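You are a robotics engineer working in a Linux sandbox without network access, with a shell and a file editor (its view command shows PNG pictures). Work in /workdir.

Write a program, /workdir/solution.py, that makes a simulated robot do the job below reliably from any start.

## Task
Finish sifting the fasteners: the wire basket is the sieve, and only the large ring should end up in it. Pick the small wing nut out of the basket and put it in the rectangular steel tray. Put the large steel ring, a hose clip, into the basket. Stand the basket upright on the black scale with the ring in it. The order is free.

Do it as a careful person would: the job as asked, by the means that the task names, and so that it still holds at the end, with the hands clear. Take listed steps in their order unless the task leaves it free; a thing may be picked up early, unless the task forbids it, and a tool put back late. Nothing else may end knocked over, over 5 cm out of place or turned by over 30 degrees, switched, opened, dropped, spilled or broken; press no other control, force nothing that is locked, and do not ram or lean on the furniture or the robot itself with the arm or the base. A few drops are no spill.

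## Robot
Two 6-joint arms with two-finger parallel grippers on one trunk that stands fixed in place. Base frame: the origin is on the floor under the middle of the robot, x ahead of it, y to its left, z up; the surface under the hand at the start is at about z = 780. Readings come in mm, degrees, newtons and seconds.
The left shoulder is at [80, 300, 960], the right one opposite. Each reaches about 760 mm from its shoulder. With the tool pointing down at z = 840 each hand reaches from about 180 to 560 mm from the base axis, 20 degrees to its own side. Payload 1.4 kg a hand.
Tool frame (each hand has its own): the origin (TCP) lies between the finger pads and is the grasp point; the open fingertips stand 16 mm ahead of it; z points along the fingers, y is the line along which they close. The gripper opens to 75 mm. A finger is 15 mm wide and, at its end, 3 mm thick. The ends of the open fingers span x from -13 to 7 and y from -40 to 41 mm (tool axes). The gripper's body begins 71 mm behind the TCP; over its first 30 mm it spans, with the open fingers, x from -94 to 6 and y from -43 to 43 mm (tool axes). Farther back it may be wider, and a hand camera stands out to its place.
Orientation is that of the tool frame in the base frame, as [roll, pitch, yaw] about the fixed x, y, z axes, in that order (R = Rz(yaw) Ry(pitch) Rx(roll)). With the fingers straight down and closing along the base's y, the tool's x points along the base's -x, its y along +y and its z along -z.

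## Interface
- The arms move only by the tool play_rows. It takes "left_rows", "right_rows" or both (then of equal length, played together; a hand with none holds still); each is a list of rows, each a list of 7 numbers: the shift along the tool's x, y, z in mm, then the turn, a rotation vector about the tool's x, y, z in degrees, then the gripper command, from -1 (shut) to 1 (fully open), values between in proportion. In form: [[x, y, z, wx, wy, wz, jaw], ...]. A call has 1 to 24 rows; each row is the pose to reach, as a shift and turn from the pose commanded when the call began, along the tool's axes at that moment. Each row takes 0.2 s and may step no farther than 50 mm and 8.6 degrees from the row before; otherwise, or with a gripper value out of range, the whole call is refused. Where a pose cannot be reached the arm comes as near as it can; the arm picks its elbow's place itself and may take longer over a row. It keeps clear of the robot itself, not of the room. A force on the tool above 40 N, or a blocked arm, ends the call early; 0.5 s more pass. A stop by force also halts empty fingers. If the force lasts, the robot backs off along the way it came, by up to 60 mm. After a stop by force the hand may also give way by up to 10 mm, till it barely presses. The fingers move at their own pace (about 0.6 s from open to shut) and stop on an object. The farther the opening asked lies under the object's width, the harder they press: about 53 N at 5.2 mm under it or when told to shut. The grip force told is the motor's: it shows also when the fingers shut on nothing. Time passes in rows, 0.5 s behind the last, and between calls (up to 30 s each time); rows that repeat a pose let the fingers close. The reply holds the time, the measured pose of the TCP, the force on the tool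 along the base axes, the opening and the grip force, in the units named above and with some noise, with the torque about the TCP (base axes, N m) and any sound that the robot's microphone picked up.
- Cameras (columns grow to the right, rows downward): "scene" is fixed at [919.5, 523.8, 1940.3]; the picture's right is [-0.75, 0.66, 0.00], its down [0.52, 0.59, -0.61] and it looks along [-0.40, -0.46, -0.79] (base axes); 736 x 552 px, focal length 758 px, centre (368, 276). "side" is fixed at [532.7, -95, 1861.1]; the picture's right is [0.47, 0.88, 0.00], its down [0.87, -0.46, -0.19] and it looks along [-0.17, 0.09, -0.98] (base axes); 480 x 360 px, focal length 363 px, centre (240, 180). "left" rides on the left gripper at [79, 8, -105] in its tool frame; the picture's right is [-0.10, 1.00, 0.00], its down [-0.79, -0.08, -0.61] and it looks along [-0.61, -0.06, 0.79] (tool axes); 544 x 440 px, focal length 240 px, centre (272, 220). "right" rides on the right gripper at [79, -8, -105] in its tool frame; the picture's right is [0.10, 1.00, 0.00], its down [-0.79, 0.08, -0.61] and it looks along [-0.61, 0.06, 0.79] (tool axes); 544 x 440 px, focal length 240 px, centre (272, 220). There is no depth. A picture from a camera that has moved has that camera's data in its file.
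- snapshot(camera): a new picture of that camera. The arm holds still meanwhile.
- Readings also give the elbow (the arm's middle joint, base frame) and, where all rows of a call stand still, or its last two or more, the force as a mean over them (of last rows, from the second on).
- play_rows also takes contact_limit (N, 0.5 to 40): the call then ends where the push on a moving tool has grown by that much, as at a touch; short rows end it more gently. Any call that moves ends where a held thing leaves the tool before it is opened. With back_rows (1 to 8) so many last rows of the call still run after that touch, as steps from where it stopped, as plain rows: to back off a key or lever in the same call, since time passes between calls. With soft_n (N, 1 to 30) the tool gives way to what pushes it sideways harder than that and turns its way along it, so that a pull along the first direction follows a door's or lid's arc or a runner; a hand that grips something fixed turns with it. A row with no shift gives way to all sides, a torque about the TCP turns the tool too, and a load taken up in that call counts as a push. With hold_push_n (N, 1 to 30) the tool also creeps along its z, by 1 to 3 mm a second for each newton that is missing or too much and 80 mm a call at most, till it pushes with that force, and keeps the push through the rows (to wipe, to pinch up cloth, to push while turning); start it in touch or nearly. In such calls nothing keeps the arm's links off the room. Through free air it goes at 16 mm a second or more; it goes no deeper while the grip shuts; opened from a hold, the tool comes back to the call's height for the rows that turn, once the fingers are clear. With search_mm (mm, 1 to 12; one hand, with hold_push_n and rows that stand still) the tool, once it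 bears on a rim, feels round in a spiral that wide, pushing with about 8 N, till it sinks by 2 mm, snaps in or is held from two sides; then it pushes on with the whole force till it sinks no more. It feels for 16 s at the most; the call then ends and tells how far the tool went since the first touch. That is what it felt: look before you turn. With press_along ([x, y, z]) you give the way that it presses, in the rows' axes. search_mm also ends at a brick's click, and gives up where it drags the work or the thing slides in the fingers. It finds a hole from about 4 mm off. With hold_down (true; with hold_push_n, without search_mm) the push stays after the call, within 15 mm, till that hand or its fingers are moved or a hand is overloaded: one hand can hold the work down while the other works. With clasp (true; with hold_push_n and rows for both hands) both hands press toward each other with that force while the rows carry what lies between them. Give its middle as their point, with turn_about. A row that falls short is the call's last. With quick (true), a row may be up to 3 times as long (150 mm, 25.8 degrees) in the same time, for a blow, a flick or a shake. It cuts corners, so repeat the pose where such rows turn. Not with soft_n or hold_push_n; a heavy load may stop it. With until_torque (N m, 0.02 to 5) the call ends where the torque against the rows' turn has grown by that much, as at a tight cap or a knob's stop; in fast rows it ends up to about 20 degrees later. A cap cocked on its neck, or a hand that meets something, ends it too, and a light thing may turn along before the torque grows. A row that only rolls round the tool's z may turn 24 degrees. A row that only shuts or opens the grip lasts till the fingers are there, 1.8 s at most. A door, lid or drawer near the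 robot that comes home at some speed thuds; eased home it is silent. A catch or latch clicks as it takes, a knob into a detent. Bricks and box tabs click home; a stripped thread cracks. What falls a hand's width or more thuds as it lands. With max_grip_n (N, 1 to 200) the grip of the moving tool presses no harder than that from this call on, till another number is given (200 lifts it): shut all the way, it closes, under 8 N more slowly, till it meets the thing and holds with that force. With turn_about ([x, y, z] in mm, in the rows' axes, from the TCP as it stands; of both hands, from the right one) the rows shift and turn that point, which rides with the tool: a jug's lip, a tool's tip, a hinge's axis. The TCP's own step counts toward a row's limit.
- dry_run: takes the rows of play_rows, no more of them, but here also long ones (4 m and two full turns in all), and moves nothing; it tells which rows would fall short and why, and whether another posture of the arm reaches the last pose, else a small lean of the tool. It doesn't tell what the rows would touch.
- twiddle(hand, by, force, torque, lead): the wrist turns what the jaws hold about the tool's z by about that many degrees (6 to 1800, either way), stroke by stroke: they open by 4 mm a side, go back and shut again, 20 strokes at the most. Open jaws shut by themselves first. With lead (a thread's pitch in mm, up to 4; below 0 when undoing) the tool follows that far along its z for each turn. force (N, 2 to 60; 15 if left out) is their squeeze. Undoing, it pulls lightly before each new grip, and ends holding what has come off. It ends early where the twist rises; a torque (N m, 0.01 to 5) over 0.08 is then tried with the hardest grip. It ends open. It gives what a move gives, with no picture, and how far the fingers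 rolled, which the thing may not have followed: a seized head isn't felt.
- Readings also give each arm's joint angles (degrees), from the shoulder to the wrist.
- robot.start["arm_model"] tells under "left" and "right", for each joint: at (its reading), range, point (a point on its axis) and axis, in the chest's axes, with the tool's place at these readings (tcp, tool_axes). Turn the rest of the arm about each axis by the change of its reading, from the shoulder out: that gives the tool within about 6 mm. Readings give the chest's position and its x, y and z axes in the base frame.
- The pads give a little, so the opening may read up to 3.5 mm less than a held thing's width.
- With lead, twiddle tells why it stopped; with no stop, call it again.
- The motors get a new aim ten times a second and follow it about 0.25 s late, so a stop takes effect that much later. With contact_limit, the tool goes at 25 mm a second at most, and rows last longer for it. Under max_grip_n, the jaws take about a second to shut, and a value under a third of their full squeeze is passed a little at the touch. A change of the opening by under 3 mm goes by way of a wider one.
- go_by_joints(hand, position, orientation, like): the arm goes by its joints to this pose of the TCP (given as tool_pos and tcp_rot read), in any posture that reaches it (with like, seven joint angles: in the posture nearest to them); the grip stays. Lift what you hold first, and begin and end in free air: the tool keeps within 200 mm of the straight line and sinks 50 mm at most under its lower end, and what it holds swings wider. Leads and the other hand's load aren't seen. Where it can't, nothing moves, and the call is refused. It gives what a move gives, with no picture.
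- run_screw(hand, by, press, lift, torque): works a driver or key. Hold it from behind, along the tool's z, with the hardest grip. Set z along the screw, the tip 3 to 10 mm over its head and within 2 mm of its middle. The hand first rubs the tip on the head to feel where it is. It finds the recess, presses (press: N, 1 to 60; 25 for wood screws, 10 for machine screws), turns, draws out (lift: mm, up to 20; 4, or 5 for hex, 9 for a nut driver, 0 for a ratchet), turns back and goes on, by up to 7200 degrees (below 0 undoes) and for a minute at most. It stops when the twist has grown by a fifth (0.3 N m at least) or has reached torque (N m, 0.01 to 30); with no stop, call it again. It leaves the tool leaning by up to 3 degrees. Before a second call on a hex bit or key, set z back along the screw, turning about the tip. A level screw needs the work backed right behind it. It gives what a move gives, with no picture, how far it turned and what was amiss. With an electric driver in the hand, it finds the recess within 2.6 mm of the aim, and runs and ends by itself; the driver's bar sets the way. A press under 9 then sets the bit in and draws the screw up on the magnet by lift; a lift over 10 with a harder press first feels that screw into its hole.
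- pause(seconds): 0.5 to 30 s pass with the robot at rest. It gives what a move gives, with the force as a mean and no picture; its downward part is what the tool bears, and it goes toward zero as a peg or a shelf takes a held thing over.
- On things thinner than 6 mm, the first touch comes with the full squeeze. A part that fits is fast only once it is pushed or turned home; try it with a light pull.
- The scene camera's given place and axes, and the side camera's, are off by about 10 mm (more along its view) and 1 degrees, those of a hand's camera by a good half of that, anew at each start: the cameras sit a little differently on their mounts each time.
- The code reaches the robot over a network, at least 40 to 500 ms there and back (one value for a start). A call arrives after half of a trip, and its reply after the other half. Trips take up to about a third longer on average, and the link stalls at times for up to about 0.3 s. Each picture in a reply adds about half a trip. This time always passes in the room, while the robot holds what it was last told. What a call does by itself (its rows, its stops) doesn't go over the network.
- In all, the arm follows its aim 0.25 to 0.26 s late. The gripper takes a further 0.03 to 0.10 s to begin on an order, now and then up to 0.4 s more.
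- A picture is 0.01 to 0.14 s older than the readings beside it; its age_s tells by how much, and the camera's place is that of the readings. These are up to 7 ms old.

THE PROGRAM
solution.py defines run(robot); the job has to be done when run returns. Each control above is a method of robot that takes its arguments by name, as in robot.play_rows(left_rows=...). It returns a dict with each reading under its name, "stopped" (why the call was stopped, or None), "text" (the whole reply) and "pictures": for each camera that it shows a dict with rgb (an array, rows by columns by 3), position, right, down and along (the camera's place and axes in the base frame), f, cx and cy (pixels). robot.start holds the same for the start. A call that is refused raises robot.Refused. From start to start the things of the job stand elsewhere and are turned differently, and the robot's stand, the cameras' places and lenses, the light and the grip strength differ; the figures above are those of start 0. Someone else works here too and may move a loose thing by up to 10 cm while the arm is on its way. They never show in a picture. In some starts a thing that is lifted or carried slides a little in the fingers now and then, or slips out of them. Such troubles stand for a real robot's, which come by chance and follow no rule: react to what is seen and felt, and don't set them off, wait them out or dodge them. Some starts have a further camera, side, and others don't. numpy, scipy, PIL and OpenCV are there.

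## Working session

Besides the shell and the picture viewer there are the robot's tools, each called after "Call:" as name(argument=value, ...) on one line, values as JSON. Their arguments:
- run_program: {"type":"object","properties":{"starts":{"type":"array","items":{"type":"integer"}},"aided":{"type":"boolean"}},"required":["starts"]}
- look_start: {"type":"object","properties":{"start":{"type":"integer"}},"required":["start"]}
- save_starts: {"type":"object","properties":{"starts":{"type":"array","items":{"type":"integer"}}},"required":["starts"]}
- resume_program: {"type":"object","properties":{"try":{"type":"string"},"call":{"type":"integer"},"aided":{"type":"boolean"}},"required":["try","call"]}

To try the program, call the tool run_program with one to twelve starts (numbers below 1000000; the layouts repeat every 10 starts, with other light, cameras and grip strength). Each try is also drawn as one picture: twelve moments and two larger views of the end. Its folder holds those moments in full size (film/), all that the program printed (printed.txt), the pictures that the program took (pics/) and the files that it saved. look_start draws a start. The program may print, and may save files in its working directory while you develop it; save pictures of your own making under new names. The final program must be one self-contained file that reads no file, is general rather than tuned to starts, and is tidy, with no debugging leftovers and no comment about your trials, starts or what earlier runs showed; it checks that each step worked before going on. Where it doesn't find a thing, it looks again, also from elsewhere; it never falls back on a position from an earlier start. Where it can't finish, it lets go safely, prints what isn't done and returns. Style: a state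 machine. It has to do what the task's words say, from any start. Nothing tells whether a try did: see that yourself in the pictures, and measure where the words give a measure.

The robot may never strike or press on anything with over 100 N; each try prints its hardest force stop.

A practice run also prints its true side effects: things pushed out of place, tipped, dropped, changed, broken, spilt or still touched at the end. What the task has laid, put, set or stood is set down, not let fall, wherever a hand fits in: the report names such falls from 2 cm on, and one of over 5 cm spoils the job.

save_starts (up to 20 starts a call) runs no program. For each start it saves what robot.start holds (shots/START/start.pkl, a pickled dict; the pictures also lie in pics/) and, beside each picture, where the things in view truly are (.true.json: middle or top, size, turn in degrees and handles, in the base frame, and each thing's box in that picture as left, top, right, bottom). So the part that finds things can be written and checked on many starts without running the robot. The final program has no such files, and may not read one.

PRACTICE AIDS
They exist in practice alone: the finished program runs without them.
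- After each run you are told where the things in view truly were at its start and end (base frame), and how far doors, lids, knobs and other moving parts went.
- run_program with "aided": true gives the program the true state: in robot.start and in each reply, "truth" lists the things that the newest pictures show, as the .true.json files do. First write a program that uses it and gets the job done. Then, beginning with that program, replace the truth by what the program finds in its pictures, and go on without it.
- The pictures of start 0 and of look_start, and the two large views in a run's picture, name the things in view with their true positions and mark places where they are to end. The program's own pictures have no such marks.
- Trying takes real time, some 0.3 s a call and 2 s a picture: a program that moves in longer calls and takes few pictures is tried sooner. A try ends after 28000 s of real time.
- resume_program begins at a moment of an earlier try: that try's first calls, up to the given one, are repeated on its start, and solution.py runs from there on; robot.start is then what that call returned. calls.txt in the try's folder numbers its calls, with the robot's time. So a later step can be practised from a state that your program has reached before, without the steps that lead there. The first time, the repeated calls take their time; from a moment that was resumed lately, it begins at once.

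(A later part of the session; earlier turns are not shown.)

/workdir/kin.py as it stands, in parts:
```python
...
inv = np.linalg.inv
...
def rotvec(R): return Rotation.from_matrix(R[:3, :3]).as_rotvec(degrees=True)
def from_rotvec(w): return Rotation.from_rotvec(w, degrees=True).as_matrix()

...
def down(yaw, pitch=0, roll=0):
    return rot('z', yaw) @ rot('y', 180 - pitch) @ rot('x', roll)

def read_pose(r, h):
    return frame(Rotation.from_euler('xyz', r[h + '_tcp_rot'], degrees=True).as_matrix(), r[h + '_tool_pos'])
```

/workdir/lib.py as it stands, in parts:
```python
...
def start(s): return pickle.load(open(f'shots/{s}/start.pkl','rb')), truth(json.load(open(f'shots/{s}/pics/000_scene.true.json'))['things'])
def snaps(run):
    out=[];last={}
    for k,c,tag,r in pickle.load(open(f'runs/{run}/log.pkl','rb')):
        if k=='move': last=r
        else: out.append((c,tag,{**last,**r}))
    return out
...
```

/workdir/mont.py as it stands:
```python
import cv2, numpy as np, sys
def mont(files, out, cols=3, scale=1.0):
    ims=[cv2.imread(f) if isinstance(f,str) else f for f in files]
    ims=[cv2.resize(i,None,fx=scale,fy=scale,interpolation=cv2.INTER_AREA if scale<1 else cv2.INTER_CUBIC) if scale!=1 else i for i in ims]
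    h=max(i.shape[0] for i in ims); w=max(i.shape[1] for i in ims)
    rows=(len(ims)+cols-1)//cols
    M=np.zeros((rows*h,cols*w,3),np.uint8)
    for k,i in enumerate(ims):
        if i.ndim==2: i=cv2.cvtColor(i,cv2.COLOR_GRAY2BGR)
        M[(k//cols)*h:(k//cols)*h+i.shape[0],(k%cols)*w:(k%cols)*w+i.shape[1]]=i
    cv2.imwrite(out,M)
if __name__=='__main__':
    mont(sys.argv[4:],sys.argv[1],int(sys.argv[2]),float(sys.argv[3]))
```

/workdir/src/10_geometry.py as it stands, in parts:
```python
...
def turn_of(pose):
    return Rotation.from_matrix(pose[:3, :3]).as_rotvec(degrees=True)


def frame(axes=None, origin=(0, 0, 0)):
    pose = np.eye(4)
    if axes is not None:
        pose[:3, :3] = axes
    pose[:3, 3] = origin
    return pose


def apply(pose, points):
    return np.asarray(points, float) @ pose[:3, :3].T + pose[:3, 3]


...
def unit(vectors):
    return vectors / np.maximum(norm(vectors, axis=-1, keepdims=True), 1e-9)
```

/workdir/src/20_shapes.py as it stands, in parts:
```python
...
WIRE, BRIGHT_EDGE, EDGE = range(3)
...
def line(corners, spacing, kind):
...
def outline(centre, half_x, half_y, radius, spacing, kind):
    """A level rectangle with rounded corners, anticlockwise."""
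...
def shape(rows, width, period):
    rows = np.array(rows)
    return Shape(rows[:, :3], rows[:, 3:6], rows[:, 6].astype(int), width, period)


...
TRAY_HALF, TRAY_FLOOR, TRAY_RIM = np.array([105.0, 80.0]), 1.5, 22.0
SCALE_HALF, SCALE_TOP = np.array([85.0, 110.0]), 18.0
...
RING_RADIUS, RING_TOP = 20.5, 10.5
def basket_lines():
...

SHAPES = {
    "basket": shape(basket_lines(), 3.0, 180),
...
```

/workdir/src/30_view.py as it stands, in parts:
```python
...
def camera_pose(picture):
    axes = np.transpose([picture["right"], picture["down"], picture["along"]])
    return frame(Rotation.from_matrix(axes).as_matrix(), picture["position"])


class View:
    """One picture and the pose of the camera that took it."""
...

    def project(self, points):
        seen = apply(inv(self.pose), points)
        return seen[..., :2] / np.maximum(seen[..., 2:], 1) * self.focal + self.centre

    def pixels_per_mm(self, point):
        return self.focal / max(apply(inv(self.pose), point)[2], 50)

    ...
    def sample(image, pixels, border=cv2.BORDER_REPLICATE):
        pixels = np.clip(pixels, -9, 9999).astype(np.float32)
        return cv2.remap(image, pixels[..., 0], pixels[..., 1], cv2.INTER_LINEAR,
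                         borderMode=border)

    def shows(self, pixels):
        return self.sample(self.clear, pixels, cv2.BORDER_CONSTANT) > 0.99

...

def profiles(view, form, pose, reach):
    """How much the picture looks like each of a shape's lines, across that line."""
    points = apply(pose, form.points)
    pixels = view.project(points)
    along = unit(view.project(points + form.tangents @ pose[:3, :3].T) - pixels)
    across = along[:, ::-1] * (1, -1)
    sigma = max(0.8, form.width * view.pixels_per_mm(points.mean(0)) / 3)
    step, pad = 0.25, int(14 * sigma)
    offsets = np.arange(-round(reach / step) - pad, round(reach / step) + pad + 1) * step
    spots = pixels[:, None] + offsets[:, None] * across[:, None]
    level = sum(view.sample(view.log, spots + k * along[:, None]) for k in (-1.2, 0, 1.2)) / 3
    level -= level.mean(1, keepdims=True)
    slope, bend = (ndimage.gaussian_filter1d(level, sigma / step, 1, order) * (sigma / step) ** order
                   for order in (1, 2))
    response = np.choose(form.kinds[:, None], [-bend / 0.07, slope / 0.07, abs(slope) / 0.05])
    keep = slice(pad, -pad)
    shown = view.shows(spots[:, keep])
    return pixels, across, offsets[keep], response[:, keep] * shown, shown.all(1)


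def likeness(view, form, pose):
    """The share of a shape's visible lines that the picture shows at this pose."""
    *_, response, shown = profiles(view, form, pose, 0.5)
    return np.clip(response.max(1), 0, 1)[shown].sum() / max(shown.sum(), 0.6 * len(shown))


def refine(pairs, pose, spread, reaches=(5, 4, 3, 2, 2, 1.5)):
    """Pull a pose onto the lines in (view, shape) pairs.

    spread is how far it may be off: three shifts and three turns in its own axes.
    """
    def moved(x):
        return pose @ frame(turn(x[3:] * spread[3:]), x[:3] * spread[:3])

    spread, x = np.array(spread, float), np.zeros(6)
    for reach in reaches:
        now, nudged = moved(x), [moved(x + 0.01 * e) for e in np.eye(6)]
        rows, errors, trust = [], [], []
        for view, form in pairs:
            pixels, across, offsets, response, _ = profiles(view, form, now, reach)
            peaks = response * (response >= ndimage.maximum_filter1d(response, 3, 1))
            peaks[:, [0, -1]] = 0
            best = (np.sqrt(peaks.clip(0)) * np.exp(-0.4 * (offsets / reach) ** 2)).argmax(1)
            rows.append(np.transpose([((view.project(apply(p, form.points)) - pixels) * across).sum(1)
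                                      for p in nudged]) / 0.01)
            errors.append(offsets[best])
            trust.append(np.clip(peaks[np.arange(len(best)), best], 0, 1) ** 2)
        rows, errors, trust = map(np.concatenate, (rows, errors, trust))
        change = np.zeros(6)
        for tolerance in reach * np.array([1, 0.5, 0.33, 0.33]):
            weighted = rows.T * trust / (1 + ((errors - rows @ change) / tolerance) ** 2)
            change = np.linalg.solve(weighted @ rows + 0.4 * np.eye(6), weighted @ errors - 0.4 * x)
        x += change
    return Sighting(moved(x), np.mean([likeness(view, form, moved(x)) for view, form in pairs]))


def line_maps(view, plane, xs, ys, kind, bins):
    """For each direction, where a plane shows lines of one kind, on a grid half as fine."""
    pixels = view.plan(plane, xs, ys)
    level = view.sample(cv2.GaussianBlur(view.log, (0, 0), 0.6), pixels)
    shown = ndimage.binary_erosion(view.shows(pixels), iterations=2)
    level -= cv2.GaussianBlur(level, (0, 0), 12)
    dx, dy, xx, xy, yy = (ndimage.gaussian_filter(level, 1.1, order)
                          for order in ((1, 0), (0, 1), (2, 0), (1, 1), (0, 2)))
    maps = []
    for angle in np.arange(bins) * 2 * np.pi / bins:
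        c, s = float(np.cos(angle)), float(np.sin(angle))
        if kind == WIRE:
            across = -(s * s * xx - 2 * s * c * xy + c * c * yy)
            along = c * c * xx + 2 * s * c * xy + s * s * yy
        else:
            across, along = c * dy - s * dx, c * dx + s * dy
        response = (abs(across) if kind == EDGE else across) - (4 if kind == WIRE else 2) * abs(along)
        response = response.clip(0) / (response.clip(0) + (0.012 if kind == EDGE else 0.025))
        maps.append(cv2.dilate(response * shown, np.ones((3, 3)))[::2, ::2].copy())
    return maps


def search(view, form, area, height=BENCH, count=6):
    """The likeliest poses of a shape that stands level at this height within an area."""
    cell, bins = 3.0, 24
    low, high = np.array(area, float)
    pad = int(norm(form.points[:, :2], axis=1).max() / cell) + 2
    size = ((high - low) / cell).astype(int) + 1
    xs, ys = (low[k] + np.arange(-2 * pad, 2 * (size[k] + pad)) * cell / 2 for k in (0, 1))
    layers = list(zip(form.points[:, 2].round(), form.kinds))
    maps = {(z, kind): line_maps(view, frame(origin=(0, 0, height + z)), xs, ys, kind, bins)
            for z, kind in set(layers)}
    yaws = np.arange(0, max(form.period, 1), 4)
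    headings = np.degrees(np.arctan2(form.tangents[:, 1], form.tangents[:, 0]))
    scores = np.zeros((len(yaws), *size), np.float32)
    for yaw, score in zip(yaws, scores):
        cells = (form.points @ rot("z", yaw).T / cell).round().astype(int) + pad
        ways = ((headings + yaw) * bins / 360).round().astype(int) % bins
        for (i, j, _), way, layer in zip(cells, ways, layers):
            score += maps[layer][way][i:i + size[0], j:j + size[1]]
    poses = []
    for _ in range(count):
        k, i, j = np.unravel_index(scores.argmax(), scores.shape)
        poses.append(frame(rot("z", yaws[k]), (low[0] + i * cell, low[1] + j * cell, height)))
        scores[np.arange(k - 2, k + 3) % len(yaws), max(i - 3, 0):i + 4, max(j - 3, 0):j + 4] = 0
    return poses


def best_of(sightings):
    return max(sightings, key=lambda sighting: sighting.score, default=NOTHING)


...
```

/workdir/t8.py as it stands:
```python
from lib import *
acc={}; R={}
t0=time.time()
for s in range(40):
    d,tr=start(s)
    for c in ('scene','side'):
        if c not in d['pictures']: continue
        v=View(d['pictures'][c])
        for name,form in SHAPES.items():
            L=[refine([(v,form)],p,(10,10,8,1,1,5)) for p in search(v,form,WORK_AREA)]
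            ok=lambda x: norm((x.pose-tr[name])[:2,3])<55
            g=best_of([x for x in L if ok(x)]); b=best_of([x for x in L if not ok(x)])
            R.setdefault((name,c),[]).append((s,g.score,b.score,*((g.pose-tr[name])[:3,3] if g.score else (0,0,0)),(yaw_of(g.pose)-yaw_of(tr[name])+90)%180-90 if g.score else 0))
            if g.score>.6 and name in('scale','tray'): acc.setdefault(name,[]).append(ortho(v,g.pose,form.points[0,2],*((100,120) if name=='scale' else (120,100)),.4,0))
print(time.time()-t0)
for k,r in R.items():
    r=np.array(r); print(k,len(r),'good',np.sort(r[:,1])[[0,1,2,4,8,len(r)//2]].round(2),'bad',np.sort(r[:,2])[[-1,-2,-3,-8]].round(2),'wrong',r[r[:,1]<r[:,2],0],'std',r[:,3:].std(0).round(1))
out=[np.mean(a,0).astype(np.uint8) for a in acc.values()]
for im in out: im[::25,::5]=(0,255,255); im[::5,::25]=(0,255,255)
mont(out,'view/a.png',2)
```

View /workdir/view/a.png

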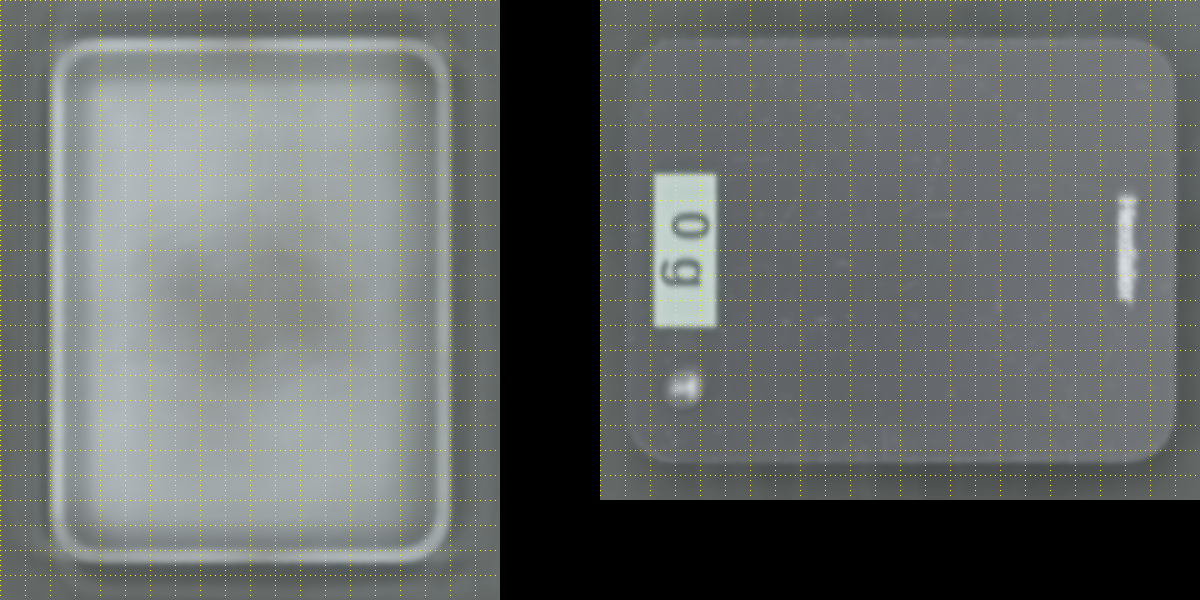

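```bash
cd /workdir; python3 - <<'E'
import re
s=open('src/20_shapes.py').read()
s=s[:s.index('SHAPES = {')]+'''def inside_out(rows):
    return [[x, y, z, -dx, -dy, -dz, kind] for x, y, z, dx, dy, dz, kind in rows]


def tray_lines():
    top = (0, 0, TRAY_RIM)
    return (outline(top, *TRAY_HALF, 18, 6, BRIGHT_EDGE)
            + inside_out(outline(top, *(TRAY_HALF - 5), 13, 9, BRIGHT_EDGE)))


def scale_lines():
    body = outline((0, 0, SCALE_TOP), *SCALE_HALF, 22, 10, EDGE)
    display = outline((0, -86, SCALE_TOP), 31, 12.5, 0, 3, BRIGHT_EDGE)
    logo = line([(-20, 88, SCALE_TOP), (20, 88, SCALE_TOP)], 4, BRIGHT_EDGE)
    logo += line([(20, 94, SCALE_TOP), (-20, 94, SCALE_TOP)], 4, BRIGHT_EDGE)
    return body + display + logo


SHAPES = {
    "basket": shape(basket_lines(), 3.0, 180),
    "tray": shape(tray_lines(), 2.0, 180),
    "scale": shape(scale_lines(), 2.0, 360),
    "ring": shape(outline((0, 0, RING_TOP), *[RING_RADIUS] * 3, 3, WIRE), 1.2, 0),
}

# A finger's outline as its own hand's camera sees it; y counts from its pad.
FINGER_BACK = np.array([(7, 2.1, 15), (7, 4.8, 0), (7, 6.9, -13), (7, 13.5, -29), (7, 20.2, -45)])
FINGER_SLOPE = np.array([(-4, 0, 16), (-18.3, 0, 2.7), (-29, 0, -16), (-42, 0, -35)])


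def on_finger(points, opening, sign):
    return (points + (0, opening / 2, 0)) * (1, sign, 1)


def finger_shape(opening):
    edges = (FINGER_BACK, FINGER_SLOPE) if opening > 35 else (FINGER_BACK,)
    return shape([row for sign in (-1, 1) for edge in edges
                  for row in line(on_finger(edge, opening, sign), 2.5, EDGE)], 1.5, 0)


'''
open('src/20_shapes.py','w').write(s)
s=open('src/30_view.py').read()
a=s.index('def likeness'); b=s.index('def refine')
s=s[:a]+'''def derivatives(image, sigma):
    """First and second derivatives along the two axes of an array."""
    image = image - cv2.GaussianBlur(image, (0, 0), 12)
    return [ndimage.gaussian_filter(image, sigma, order) * sigma ** sum(order)
            for order in ((1, 0), (0, 1), (2, 0), (1, 1), (0, 2))]


def line_strength(slopes, c, s, kind):
    """From 0 to 1, how clearly a line of this kind runs in the direction (c, s)."""
    dx, dy, xx, xy, yy = slopes
    if kind == WIRE:
        across = -(s * s * xx - 2 * s * c * xy + c * c * yy)
        along = 2 * abs(c * c * xx + 2 * s * c * xy + s * s * yy)
        along = along + 1.5 * abs(s * c * (yy - xx) + (c * c - s * s) * xy)
    else:
        across, along = c * dy - s * dx, 2 * abs(c * dx + s * dy)
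    excess = ((abs(across) if kind == EDGE else across) - along).clip(0)
    return excess / (excess + (0.015 if kind == EDGE else 0.03))


def strengths(view, form, pose, shifts=((0, 0, 0),)):
    """Each point's line strength, and whether it is in view, for some shifts of a pose."""
    pixels, along, sigma = trace(view, form, pose)
    pixels = view.project(apply(pose, form.points)[:, None] + shifts)
    slopes = [view.sample(image, pixels) for image in view.slopes(sigma)]
    choices = [line_strength(slopes, -along[:, 1:], -along[:, :1], kind) for kind in range(3)]
    return np.choose(form.kinds[:, None], choices), view.shows(pixels)


def likeness(view, form, pose):
    """From 0 to 1, how well the picture shows a shape at this pose."""
    strength, shown = strengths(view, form, pose)
    return strength[shown].sum() / max(shown.sum(), 0.7 * len(shown))


'''+s[b:]
s=s.replace('''def profiles(view, form, pose, reach):
    """How much the picture looks like each of a shape's lines, across that line."""
    points = apply(pose, form.points)
    pixels = view.project(points)
    along = unit(view.project(points + form.tangents @ pose[:3, :3].T) - pixels)
    across = along[:, ::-1] * (1, -1)
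    sigma = max(0.8, form.width * view.pixels_per_mm(points.mean(0)) / 3)
''','''def trace(view, form, pose):
    """A shape's pixels, its lines' directions there, and the blur that suits their width."""
    points = apply(pose, form.points)
    pixels = view.project(points)
    along = unit(view.project(points + form.tangents @ pose[:3, :3].T) - pixels)
    return pixels, along, max(0.8, form.width * view.pixels_per_mm(points.mean(0)) / 3)


def profiles(view, form, pose, reach):
    """How much the picture looks like each of a shape's lines, across that line."""
    pixels, along, sigma = trace(view, form, pose)
    across = along[:, ::-1] * (1, -1)
''')
s=s.replace('''    shown = view.shows(spots[:, keep])
    return pixels, across, offsets[keep], response[:, keep] * shown, shown.all(1)''','''    return pixels, across, offsets[keep], response[:, keep] * view.shows(spots[:, keep])''').replace('response, _ = profiles','response = profiles')
s=s.replace('''    def project(self''','''        self.filtered = {}

    def slopes(self, sigma):
        sigma = round(sigma / 0.4) * 0.4
        if sigma not in self.filtered:
            self.filtered[sigma] = derivatives(self.log, sigma)
        return self.filtered[sigma]

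    def project(self''').replace(' - 0.5\n\n        self.filtered',' - 0.5\n        self.filtered')
a=s.index('    level -= cv2.GaussianBlur(level, (0, 0), 12)'); b=s.index('def search')
s=s[:a]+'''    slopes = derivatives(level, 1.1)
    maps = (line_strength(slopes, float(np.cos(angle)), float(np.sin(angle)), kind) * shown
            for angle in np.arange(bins) * 2 * np.pi / bins)
    return [cv2.dilate(strength, np.ones((3, 3)))[::2, ::2].copy() for strength in maps]


'''+s[b:]
s=s.replace('-along[:, 1:], -along[:, :1]','along[:, 1:], along[:, :1]')
open('src/30_view.py','w').write(s)
E
sed -i 's/^            ok=lambda/            L=[x for x in L if abs(x.pose[2,3]-780)<45]\n            ok=lambda/; s/search(v,form,WORK_AREA)/search(v,form,WORK_AREA,count=15 if name=="ring" else 5)/' t8.py; python3 t8.py
cat > t9.py <<'E'
from lib import *
import lib
def mount(side):
    s={'left':1,'right':-1}[side]
    return camera_pose(dict(right=(-.0975*s,.9952,0),down=(-.787,-.0771*s,-.6122),along=(-.6093,-.0596*s,.7907),position=(79,7.8*s,-104.7)))
def fit(pairs):
    G=np.array(list(itertools.product(np.arange(-18,19,1.5),repeat=3)))
    sc=sum(strengths(v,f._replace(width=2.2),frame(),G)[0].mean(0) for v,f in pairs)
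    return best_of(refine(pairs,frame(origin=G[i]),(5,5,5,.5,.5,.5),(3,2,1.5,1.5)) for i in np.argsort(-sc)[:4])
if __name__=='__main__':
  sets=[]
  for s in range(40):
    d,_=start(s)
    for h in('left','right'): sets.append([(View(d['pictures'][h],mount(h)),75)])
  for run in ('004_start0','004_start5','004_start8','003_start3'):
    for h in('left','right'): sets.append([(View(r['pictures'][h],mount(h)),r[h+'_opening']) for c,t,r in snaps(run) if c==h][3:])
  t=time.time(); F=[]
  for S in sets:
    F.append(fit([(v,finger_shape(o)) for v,o in S]))
    for v,o in S: v.filtered={}; v.rgb=None
  print(time.time()-t,np.sort([f.score for f in F]).round(2))
  for it in range(3):
    G=[i for i,f in enumerate(F) if f.score>np.median([f.score for f in F]) or i>=80]
    def total():
        tot=0
        for i in G:
            for v,o in sets[i][-4:]:
                r=profiles(v,finger_shape(o),F[i].pose,0)[3]; tot+=(r/(r+1)).mean()
        return tot
    for A in (lib.FINGER_BACK,lib.FINGER_SLOPE):
        for k in range(len(A)):
            ray=unit(A[k]-[79,A[k][1],-104.7]); 
            for dvec in (np.array([0,.25,0]),ray*1.2):
                if A is lib.FINGER_BACK and k==0 and dvec[0]: continue
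                a0=A[k].copy(); ys=[]
                for m in(-1,0,1): A[k]=a0+m*dvec; ys.append(total())
                den=ys[0]-2*ys[1]+ys[2]; m=np.clip(.5*(ys[0]-ys[2])/den,-1,1) if den<0 else np.argmax(ys)-1
                A[k]=a0+m*dvec
    F=[refine([(v,finger_shape(o)) for v,o in S],frame(origin=f.pose[:3,3]),(5,5,5,.5,.5,.5),(3,2,1.5,1.5)) for S,f in zip(sets,F)]
    print(np.mean([f.score for f in F]),lib.FINGER_BACK.round(1).tolist(),lib.FINGER_SLOPE.round(1).tolist())
  X=np.array([[*f.pose[:3,3],*turn_of(f.pose),f.score] for f in F]); print(X[:80].mean(0).round(2),X[:80].std(0).round(2))
  for j,s in enumerate((0,5,8,3)):
    for k in(0,1): print(X[2*s+k].round(2),X[80+2*j+k].round(2))
E
python3 t9.py
```

```text
99.00292420387268
('basket', 'scene') 40 good [0.55 0.56 0.66 0.69 0.73 0.8 ] bad [0.49 0.48 0.44 0.  ] wrong [] std [10.2 12.7 12.2  0.5]
('tray', 'scene') 40 good [0.   0.   0.4  0.45 0.55 0.63] bad [0.73 0.55 0.49 0.45] wrong [ 0.  5. 17. 24.] std [13.9 19.2 17.4 14. ]
('scale', 'scene') 40 good [0.48 0.61 0.62 0.64 0.66 0.7 ] bad [0.65 0.64 0.63 0.59] wrong [11.] std [10.4 12.6 11.8  0.6]
('ring', 'scene') 40 good [0.29 0.33 0.39 0.42 0.5  0.67] bad [0.45 0.41 0.41 0.38] wrong [ 7. 10. 28.] std [10.9 15.7  5.6 49.5]
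('basket', 'side') 40 good [0.38 0.54 0.55 0.62 0.74 0.8 ] bad [0.4  0.26 0.   0.  ] wrong [] std [8.6 7.6 6.6 0.4]
('tray', 'side') 40 good [0.   0.   0.39 0.45 0.52 0.65] bad [0.55 0.52 0.51 0.38] wrong [ 5. 23. 33.] std [12.  12.2 30.1 20.1]
('scale', 'side') 40 good [0.   0.   0.   0.   0.53 0.64] bad [0.67 0.67 0.67 0.66] wrong [ 0.  7. 13. 15. 17. 19. 20. 21. 23. 24. 28. 30. 31. 34. 35. 38.] std [8.1 7.3 7.1 0.5]
('ring', 'side') 40 good [0.   0.   0.   0.24 0.29 0.45] bad [0.41 0.37 0.36 0.35] wrong [ 3.  4.  5.  8.  9. 16. 21. 29. 32. 33. 34. 35. 37.] std [11.4  8.5  1.7 48.8]
29.59554362297058 [0.59 0.59 0.59 0.62 0.63 0.63 0.63 0.64 0.65 0.65 0.65 0.66 0.67 0.67 0.67 0.67 0.68 0.68 0.69 0.7  0.7  0.7  0.71 0.71 0.71 0.71 0.71 0.72 0.72 0.72 0.72 0.72 0.73
 0.73 0.74 0.74 0.74 0.74 0.75 0.75 0.75 0.75 0.75 0.75 0.76 0.76 0.76 0.78 0.78 0.78 0.79 0.79 0.79 0.79 0.79 0.79 0.8  0.8  0.8  0.8  0.8  0.81 0.81 0.81 0.82 0.82
 0.82 0.82 0.83 0.83 0.83 0.83 0.84 0.84 0.84 0.84 0.85 0.85 0.85 0.86 0.86 0.86 0.86 0.87 0.87 0.87 0.88 0.9 ]
0.75746374275727 [[7.0, 1.8, 15.0], [7.2, 4.6, -0.3], [7.1, 6.9, -13.1], [7.1, 13.4, -29.1], [7.1, 20.0, -45.1]] [[-4.0, -0.1, 16.0], [-18.3, 0.2, 2.7], [-29.1, -0.1, -15.9], [-42.3, -0.0, -34.8]]
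0.7571869903644671 [[7.0, 1.7, 15.0], [7.3, 4.4, -0.4], [7.1, 6.8, -13.2], [7.2, 13.4, -29.2], [7.2, 19.9, -45.1]] [[-3.9, -0.2, 15.9], [-18.3, 0.2, 2.7], [-29.2, -0.1, -15.8], [-42.5, 0.1, -34.7]]
0.7575641778090152 [[7.0, 1.7, 15.0], [7.3, 4.3, -0.5], [7.2, 6.7, -13.2], [7.3, 13.3, -29.3], [7.2, 19.9, -45.2]] [[-3.9, -0.3, 15.9], [-18.3, 0.2, 2.7], [-29.3, -0.1, -15.8], [-42.7, 0.1, -34.6]]
[ 0.29 -0.34 -1.43 -0.05 -0.3   0.01  0.75] [4.91 3.58 5.92 0.3  0.34 0.33 0.08]
[ 2.01  2.06  4.08 -0.67 -0.25  0.25  0.85] [ 2.06  1.99  3.96 -0.76 -0.28  0.13  0.8 ]
[ 2.77  1.99 -1.09 -0.17 -0.22  0.35  0.74] [ 2.66  1.7  -1.22 -0.6  -0.34 -0.27  0.76]
[ 8.3  -0.06 -9.03 -0.16 -0.63 -0.42  0.69] [ 8.38 -0.07 -9.32 -0.2  -0.71 -0.42  0.8 ]
[-0.29  2.35 -3.21  0.11  0.16  0.15  0.88] [-0.36  2.17 -3.19  0.03  0.12 -0.21  0.8 ]
[ 2.73 -0.19 -5.6   0.26 -0.76 -0.62  0.83] [ 2.81 -0.11 -5.82  0.31 -0.76 -0.5   0.79]
[ 3.52  9.1  -1.11  0.12 -0.14  0.25  0.76] [ 3.27  8.74 -1.12 -0.34 -0.27 -0.55  0.79]
[ 2.97  6.87 -6.9  -0.08 -0.66  0.09  0.63] [ 2.97  6.91 -7.11 -0.04 -0.81  0.16  0.75]
[ 6.24 -3.74 -5.33 -0.3   0.03  0.25  0.8 ] [ 6.23 -3.76 -5.4  -0.24 -0.02  0.26  0.79]
```

```bash
cd /workdir; python3 - <<'E'
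s=open('src/20_shapes.py').read()
s=s.replace("FINGER_BACK = np.array([(7, 2.1, 15), (7, 4.8, 0), (7, 6.9, -13), (7, 13.5, -29), (7, 20.2, -45)])","FINGER_BACK = np.array([(6.9, 1.7, 15), (7.3, 4.3, -0.5), (7.3, 6.7, -13.2), (7.4, 13.3, -29.3),\n                        (7.4, 19.9, -45.2)])")
s=s.replace("(-4, 0, 16), (-18.3, 0, 2.7), (-29, 0, -16), (-42, 0, -35)","(-4, -0.3, 15.9), (-18.3, 0.2, 2.6), (-29.2, -0.1, -16), (-42.5, 0.1, -34.8)")
open('src/20_shapes.py','w').write(s)
E
cat > probe2.py <<'E'
def run(robot):
    np.set_printoptions(suppress=True,linewidth=170)
    h='right'; last=robot.start; cmd=read_pose(last,h)
    def play(Ts,jaw=0,tag='',**k):
        nonlocal cmd,last
        rows=[[*map(float,(inv(cmd)@X)[:3,3]),*map(float,rotvec(inv(cmd)@X)),jaw] for X in Ts]
        last=robot.play_rows(right_rows=rows,**k); cmd=Ts[-1]; show(tag)
    def show(tag):
        T=read_pose(last,h)
        print(tag,last['time_s'],'cmd',cmd[:3,3].round(1),'got',T[:3,3],rotvec(T@inv(cmd)).round(1),'F',last['right_force'],last['stopped'] or '')
    def line(T,n):
        D=inv(cmd)@T
        return [cmd@frame(from_rotvec(rotvec(D)*k/n),D[:3,3]*k/n) for k in range(1,n+1)]
    R=down(60,20)
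    G=frame(R,[330,-200,860]); play(line(G,14)+[G],tag='go')
    for _ in range(2): last=robot.pause(seconds=1); show('pause')
    def settle(G,n):
        for _ in range(n):
            C=frame(R,cmd[:3,3]+G[:3,3]-read_pose(last,h)[:3,3]); play([C,C],tag=' fix')
    settle(G,3)
    G=frame(R,[330,-200,820]); C=frame(R,cmd[:3,3]-[0,0,40]); play(line(C,4)+[C],tag='down',contact_limit=8); settle(G,2)
    G=frame(R,[333,-203,820]); settle(G,3)
    G=frame(R,[330,-200,823]); settle(G,3)
    C=frame(R,[330,-200,770]); play(line(C,10),tag='touch',contact_limit=6); print(last['text'][-500:]); print([k for k in last if 'left' not in k])
    last=robot.pause(seconds=1); show('pause')
    cmd=read_pose(last,h); play([cmd,cmd],tag='zero')
    for dz in (-4,-4,-4,6,6,6,6,30,-20): C=frame(cmd[:3,:3],cmd[:3,3]+[0,0,dz]); play([C,C],tag='dz%d'%dz)
    for goal in ([430,-200,860],[330,-200,860],[430,-100,900],[430,-100,880]):
        cmd=read_pose(last,h) if last['stopped'] else cmd
        play(line(frame(R,goal),6),tag='free',contact_limit=8)
E
cat kin.py probe2.py > solution.py; python3 -c "
from lib import *
d,tr=start(0); v=View(d['pictures']['scene'])
for u in ((331,128),(676,398),(553,190)):
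    r=v.pose[:3,:3]@np.r_[(u-v.centre)/v.focal,1]; print((v.pose[:3,3]+r*(893-v.pose[2,3])/r[2]).round())
for u in ((225,105),(676,500)):
    r=v.pose[:3,:3]@np.r_[(u-v.centre)/v.focal,1]; print((v.pose[:3,3]+r*(780-v.pose[2,3])/r[2]).round())
"
```

```text
[ 186. -420.  893.]
[184. 414. 893.]
[-19.  -3. 893.]
[ 242. -748.  780.]
[257. 507. 780.]
```

Call:
run_program(starts=[0], aided=true)

```text
start 0: the program ran to its end; ended at 51 s after 31 calls; force stops 0; side effects: none; picture: runs/006_start0/film.png
truly, at the start (base frame, mm): wing nut middle [450.0, -50.0, 798.0], turned -90.0 degrees; drain tray middle [501.0, -278.0, 791.0], turned 10.0 degrees; hose clip middle [322.0, -34.0, 786.0], turned -12.0 degrees; wire basket middle [450.0, -50.0, 811.0], turned -90.0 degrees; parts scale pan top [488.0, 170.0, 798.0], turned -90.0 degrees; parts scale tare button middle [384.0, 115.0, 799.0], slid to -0.0 (shut 0.0, open 2.0); parts scale middle [470.0, 170.0, 789.0], turned -90.0 degrees
truly, at the end (base frame, mm): wing nut middle [450.0, -50.0, 798.0], turned -90.0 degrees; drain tray middle [501.0, -278.0, 791.0], turned 10.0 degrees; hose clip middle [322.0, -34.0, 786.0], turned -12.0 degrees; wire basket middle [450.0, -50.0, 811.0], turned -90.0 degrees; parts scale pan top [488.0, 170.0, 798.0], turned -90.0 degrees; parts scale tare button middle [384.0, 115.0, 799.0], slid to -0.0 (shut 0.0, open 2.0); parts scale middle [470.0, 170.0, 789.0], turned -90.0 degrees; rusty flat bar middle [818.0, -290.0, 785.0], turned -152.0 degrees
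truly, parts that move: parts scale tare button slides from 0 (shut) to 2 (open) mm: -0 at the start, -0 to -0 on the way, -0 at the end
xes: [[1.0, 0.0, 0.0], [0.0, 1.0, 0.0], [0.0, 0.0, 1.0]]
stopped in row 8 (right hand): the force on the tool changed by as much as was asked; the commanded pose now lies on the row's line, as far along as the tool got
['stopped', 'text', 'time_s', 'right_tool_pos', 'right_tcp_rot', 'right_force', 'right_moment', 'right_opening', 'right_grip_force', 'right_joint angles', 'right_elbow', "right joints allow a turn about the tool's z of", 'chest position', 'chest axes', 'stopped in row 8 (right hand)', 'truth', 'pictures']
pause 26.4 cmd [ 330. -200.  770.] got [ 330.7 -199.8  798.6] [-0.1  0.   0. ] F [1.3, 0.4, 0.1] 
zero 27.5 cmd [ 330.7 -199.8  798.6] got [ 330.7 -199.8  798.6] [ 0. -0. -0.] F [1.7, 1.0, 0.0] 
dz-4 28.6 cmd [ 330.7 -199.8  794.6] got [ 330.8 -200.1  798.3] [ 0. -0. -0.] F [0.1, -1.4, 4.2] 
dz-4 29.8 cmd [ 330.7 -199.8  790.6] got [ 330.9 -199.9  798. ] [ 0. -0. -0.] F [-0.7, -0.3, 8.2] 
dz-4 31.0 cmd [ 330.7 -199.8  786.6] got [ 331.1 -200.4  797.7] [ 0.   0.  -0.1] F [-2.8, -0.6, 13.0] 
dz6 32.1 cmd [ 330.7 -199.8  792.6] got [ 330.9 -199.8  798.2] [ 0. -0. -0.] F [-0.3, 0.7, 7.9] 
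dz6 33.2 cmd [ 330.7 -199.8  798.6] got [ 331.1 -200.2  798.5] [ 0.   0.  -0.1] F [0.7, 0.3, 1.0] 
dz6 34.4 cmd [ 330.7 -199.8  804.6] got [ 329.3 -200.2  800.6] [-0.1  0.2 -0.1] F [1.6, -0.4, -2.6] 
dz6 35.5 cmd [ 330.7 -199.8  810.6] got [ 328.  -201.   805.6] [-0.1  0.4 -0.1] F [-0.5, -0.1, -2.8] 
dz30 36.7 cmd [ 330.7 -199.8  840.6] got [ 329.4 -200.8  835.7] [-0.   0.1 -0.1] F [-0.2, 0.4, -1.8] 
dz-20 37.8 cmd [ 330.7 -199.8  820.6] got [ 332.5 -199.5  821.8] [ 0.2 -0.7 -0.1] F [0.9, 0.6, 1.7] 
free 42.8 cmd [ 430. -200.  860.] got [ 429.8 -199.1  860.5] [-0.2 -0.6 -0. ] F [-4.6, 0.1, -0.1] 
free 44.2 cmd [ 330. -200.  860.] got [ 421.5 -200.1  856.5] [-0.6  0.3  0.1] F [-3.2, -1.1, 0.6] stopped in row 1 (right hand): the force on the tool changed by as much as was asked; the commanded pose now lies on the row's line, as far along as the tool got
free 48.7 cmd [ 430. -100.  900.] got [ 431.  -121.1  895. ] [ 0.2 -0.4  0.2] F [1.0, 1.4, -0.9] stopped in row 6 (right hand): the force on the tool changed by as much as was asked; the commanded pose now lies on the row's line, as far along as the tool got
free 51.1 cmd [ 430. -100.  880.] got [ 426.9 -104.3  878. ] [-0.2  0.3 -0.1] F [2.9, 0.5, -0.9] stopped in row 6 (right hand): the force on the tool changed by as much as was asked; the commanded pose now lies on the row's line, as far along as the tool got
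```

```bash
cd /workdir; head -16 runs/006_start0/printed.txt | cut -c1-150; python3 -c "
from lib import *
# plate corner by two cameras
def ray(v,u): return v.pose[:3,3],unit(v.pose[:3,:3]@np.r_[(u-v.centre)/v.focal,1])
def tri(R): return np.linalg.solve(sum(np.eye(3)-np.outer(d,d) for o,d in R),sum((np.eye(3)-np.outer(d,d))@o for o,d in R)).round()
V=lambda s,c='scene':View(start(s)[0]['pictures'][c])
print(tri([ray(V(0),np.array([331,128.])),ray(V(2),np.array([780-626,371])/.85),ray(V(6),np.array([658-626,697-469])/.85)]))
print(tri([ray(V(0),np.array([332,150.])),ray(V(2),np.array([787-626,399])/.85),ray(V(6),np.array([673-626,722-469])/.85)]))
mont([[r['pictures']['scene']['rgb'][:,:,::-1] for c,t,r in snaps(run) if t=='park'][0] for run in ('004_start5','003_start3')],'view/a.png',2,.8)
"
```

```text
go 3.6 cmd [ 330. -200.  860.] got [ 330.7 -199.5  862. ] [-0.1 -0.4 -0.1] F [1.5, 1.0, 1.3] 
pause 5.4 cmd [ 330. -200.  860.] got [ 330.6 -199.6  861.9] [-0.1 -0.3 -0.1] F [-0.2, 0.5, 1.4] 
pause 7.1 cmd [ 330. -200.  860.] got [ 330.6 -199.6  861.8] [-0.1 -0.3 -0.2] F [-0.1, 0.9, 2.1] 
 fix 8.2 cmd [ 329.4 -200.4  858.2] got [ 330.6 -199.8  860.9] [-0.  -0.4 -0.1] F [-0.3, 1.0, 1.9] 
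 fix 9.3 cmd [ 328.8 -200.6  857.3] got [ 328.6 -200.2  858.6] [-0.1 -0.3 -0.1] F [0.3, 0.7, 1.0] 
 fix 10.5 cmd [ 330.2 -200.4  858.7] got [ 328.7 -200.5  858.6] [-0.1 -0.3 -0.1] F [-3.1, 0.1, 0.4] 
down 13.0 cmd [ 330.2 -200.4  818.7] got [ 331.  -199.3  821.5] [-0.  -0.4 -0. ] F [0.4, -0.4, 1.5] 
 fix 14.2 cmd [ 329.2 -201.1  817.2] got [ 330.1 -199.6  820.3] [-0.  -0.4 -0. ] F [0.2, 1.2, 1.0] 
 fix 15.3 cmd [ 329.1 -201.5  816.9] got [ 330.4 -200.1  820.4] [-0.1 -0.5 -0.1] F [-0.2, 1.3, 1.1] 
 fix 16.4 cmd [ 331.7 -204.4  816.5] got [ 331.6 -204.1  818.5] [-0.1 -0.5 -0.1] F [-1.4, 1.0, 1.7] 
 fix 17.5 cmd [ 333.1 -203.3  818. ] got [ 331.9 -203.8  817.8] [-0.2 -0.3 -0. ] F [-2.9, -0.9, 0.1] 
 fix 18.7 cmd [ 334.2 -202.5  820.2] got [ 333.4 -203.2  819.5] [-0.2 -0.3 -0. ] F [-1.9, 0.2, -0.8] 
 fix 19.8 cmd [ 330.8 -199.3  823.7] got [ 330.2 -199.9  820.7] [-0.2  0.1  0.1] F [1.3, -0.3, -1.7] 
 fix 21.0 cmd [ 330.6 -199.4  826. ] got [ 329.  -200.5  821.9] [-0.3  0.4  0.1] F [0.9, 0.4, -2.4] 
 fix 22.1 cmd [ 331.6 -198.9  827.1] got [ 329.8 -199.9  823.4] [-0.3  0.4  0.1] F [-1.0, -0.8, -2.3] 
touch 24.7 cmd [ 330. -200.  770.] got [ 330.7 -199.8  798.6] [-0.1  0.   0. ] F [1.3, -0.1, 0.1] stopped in row 8 (right hand): the force on the tool
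[ 180. -430.  881.]
[ 178. -433.  813.]
```

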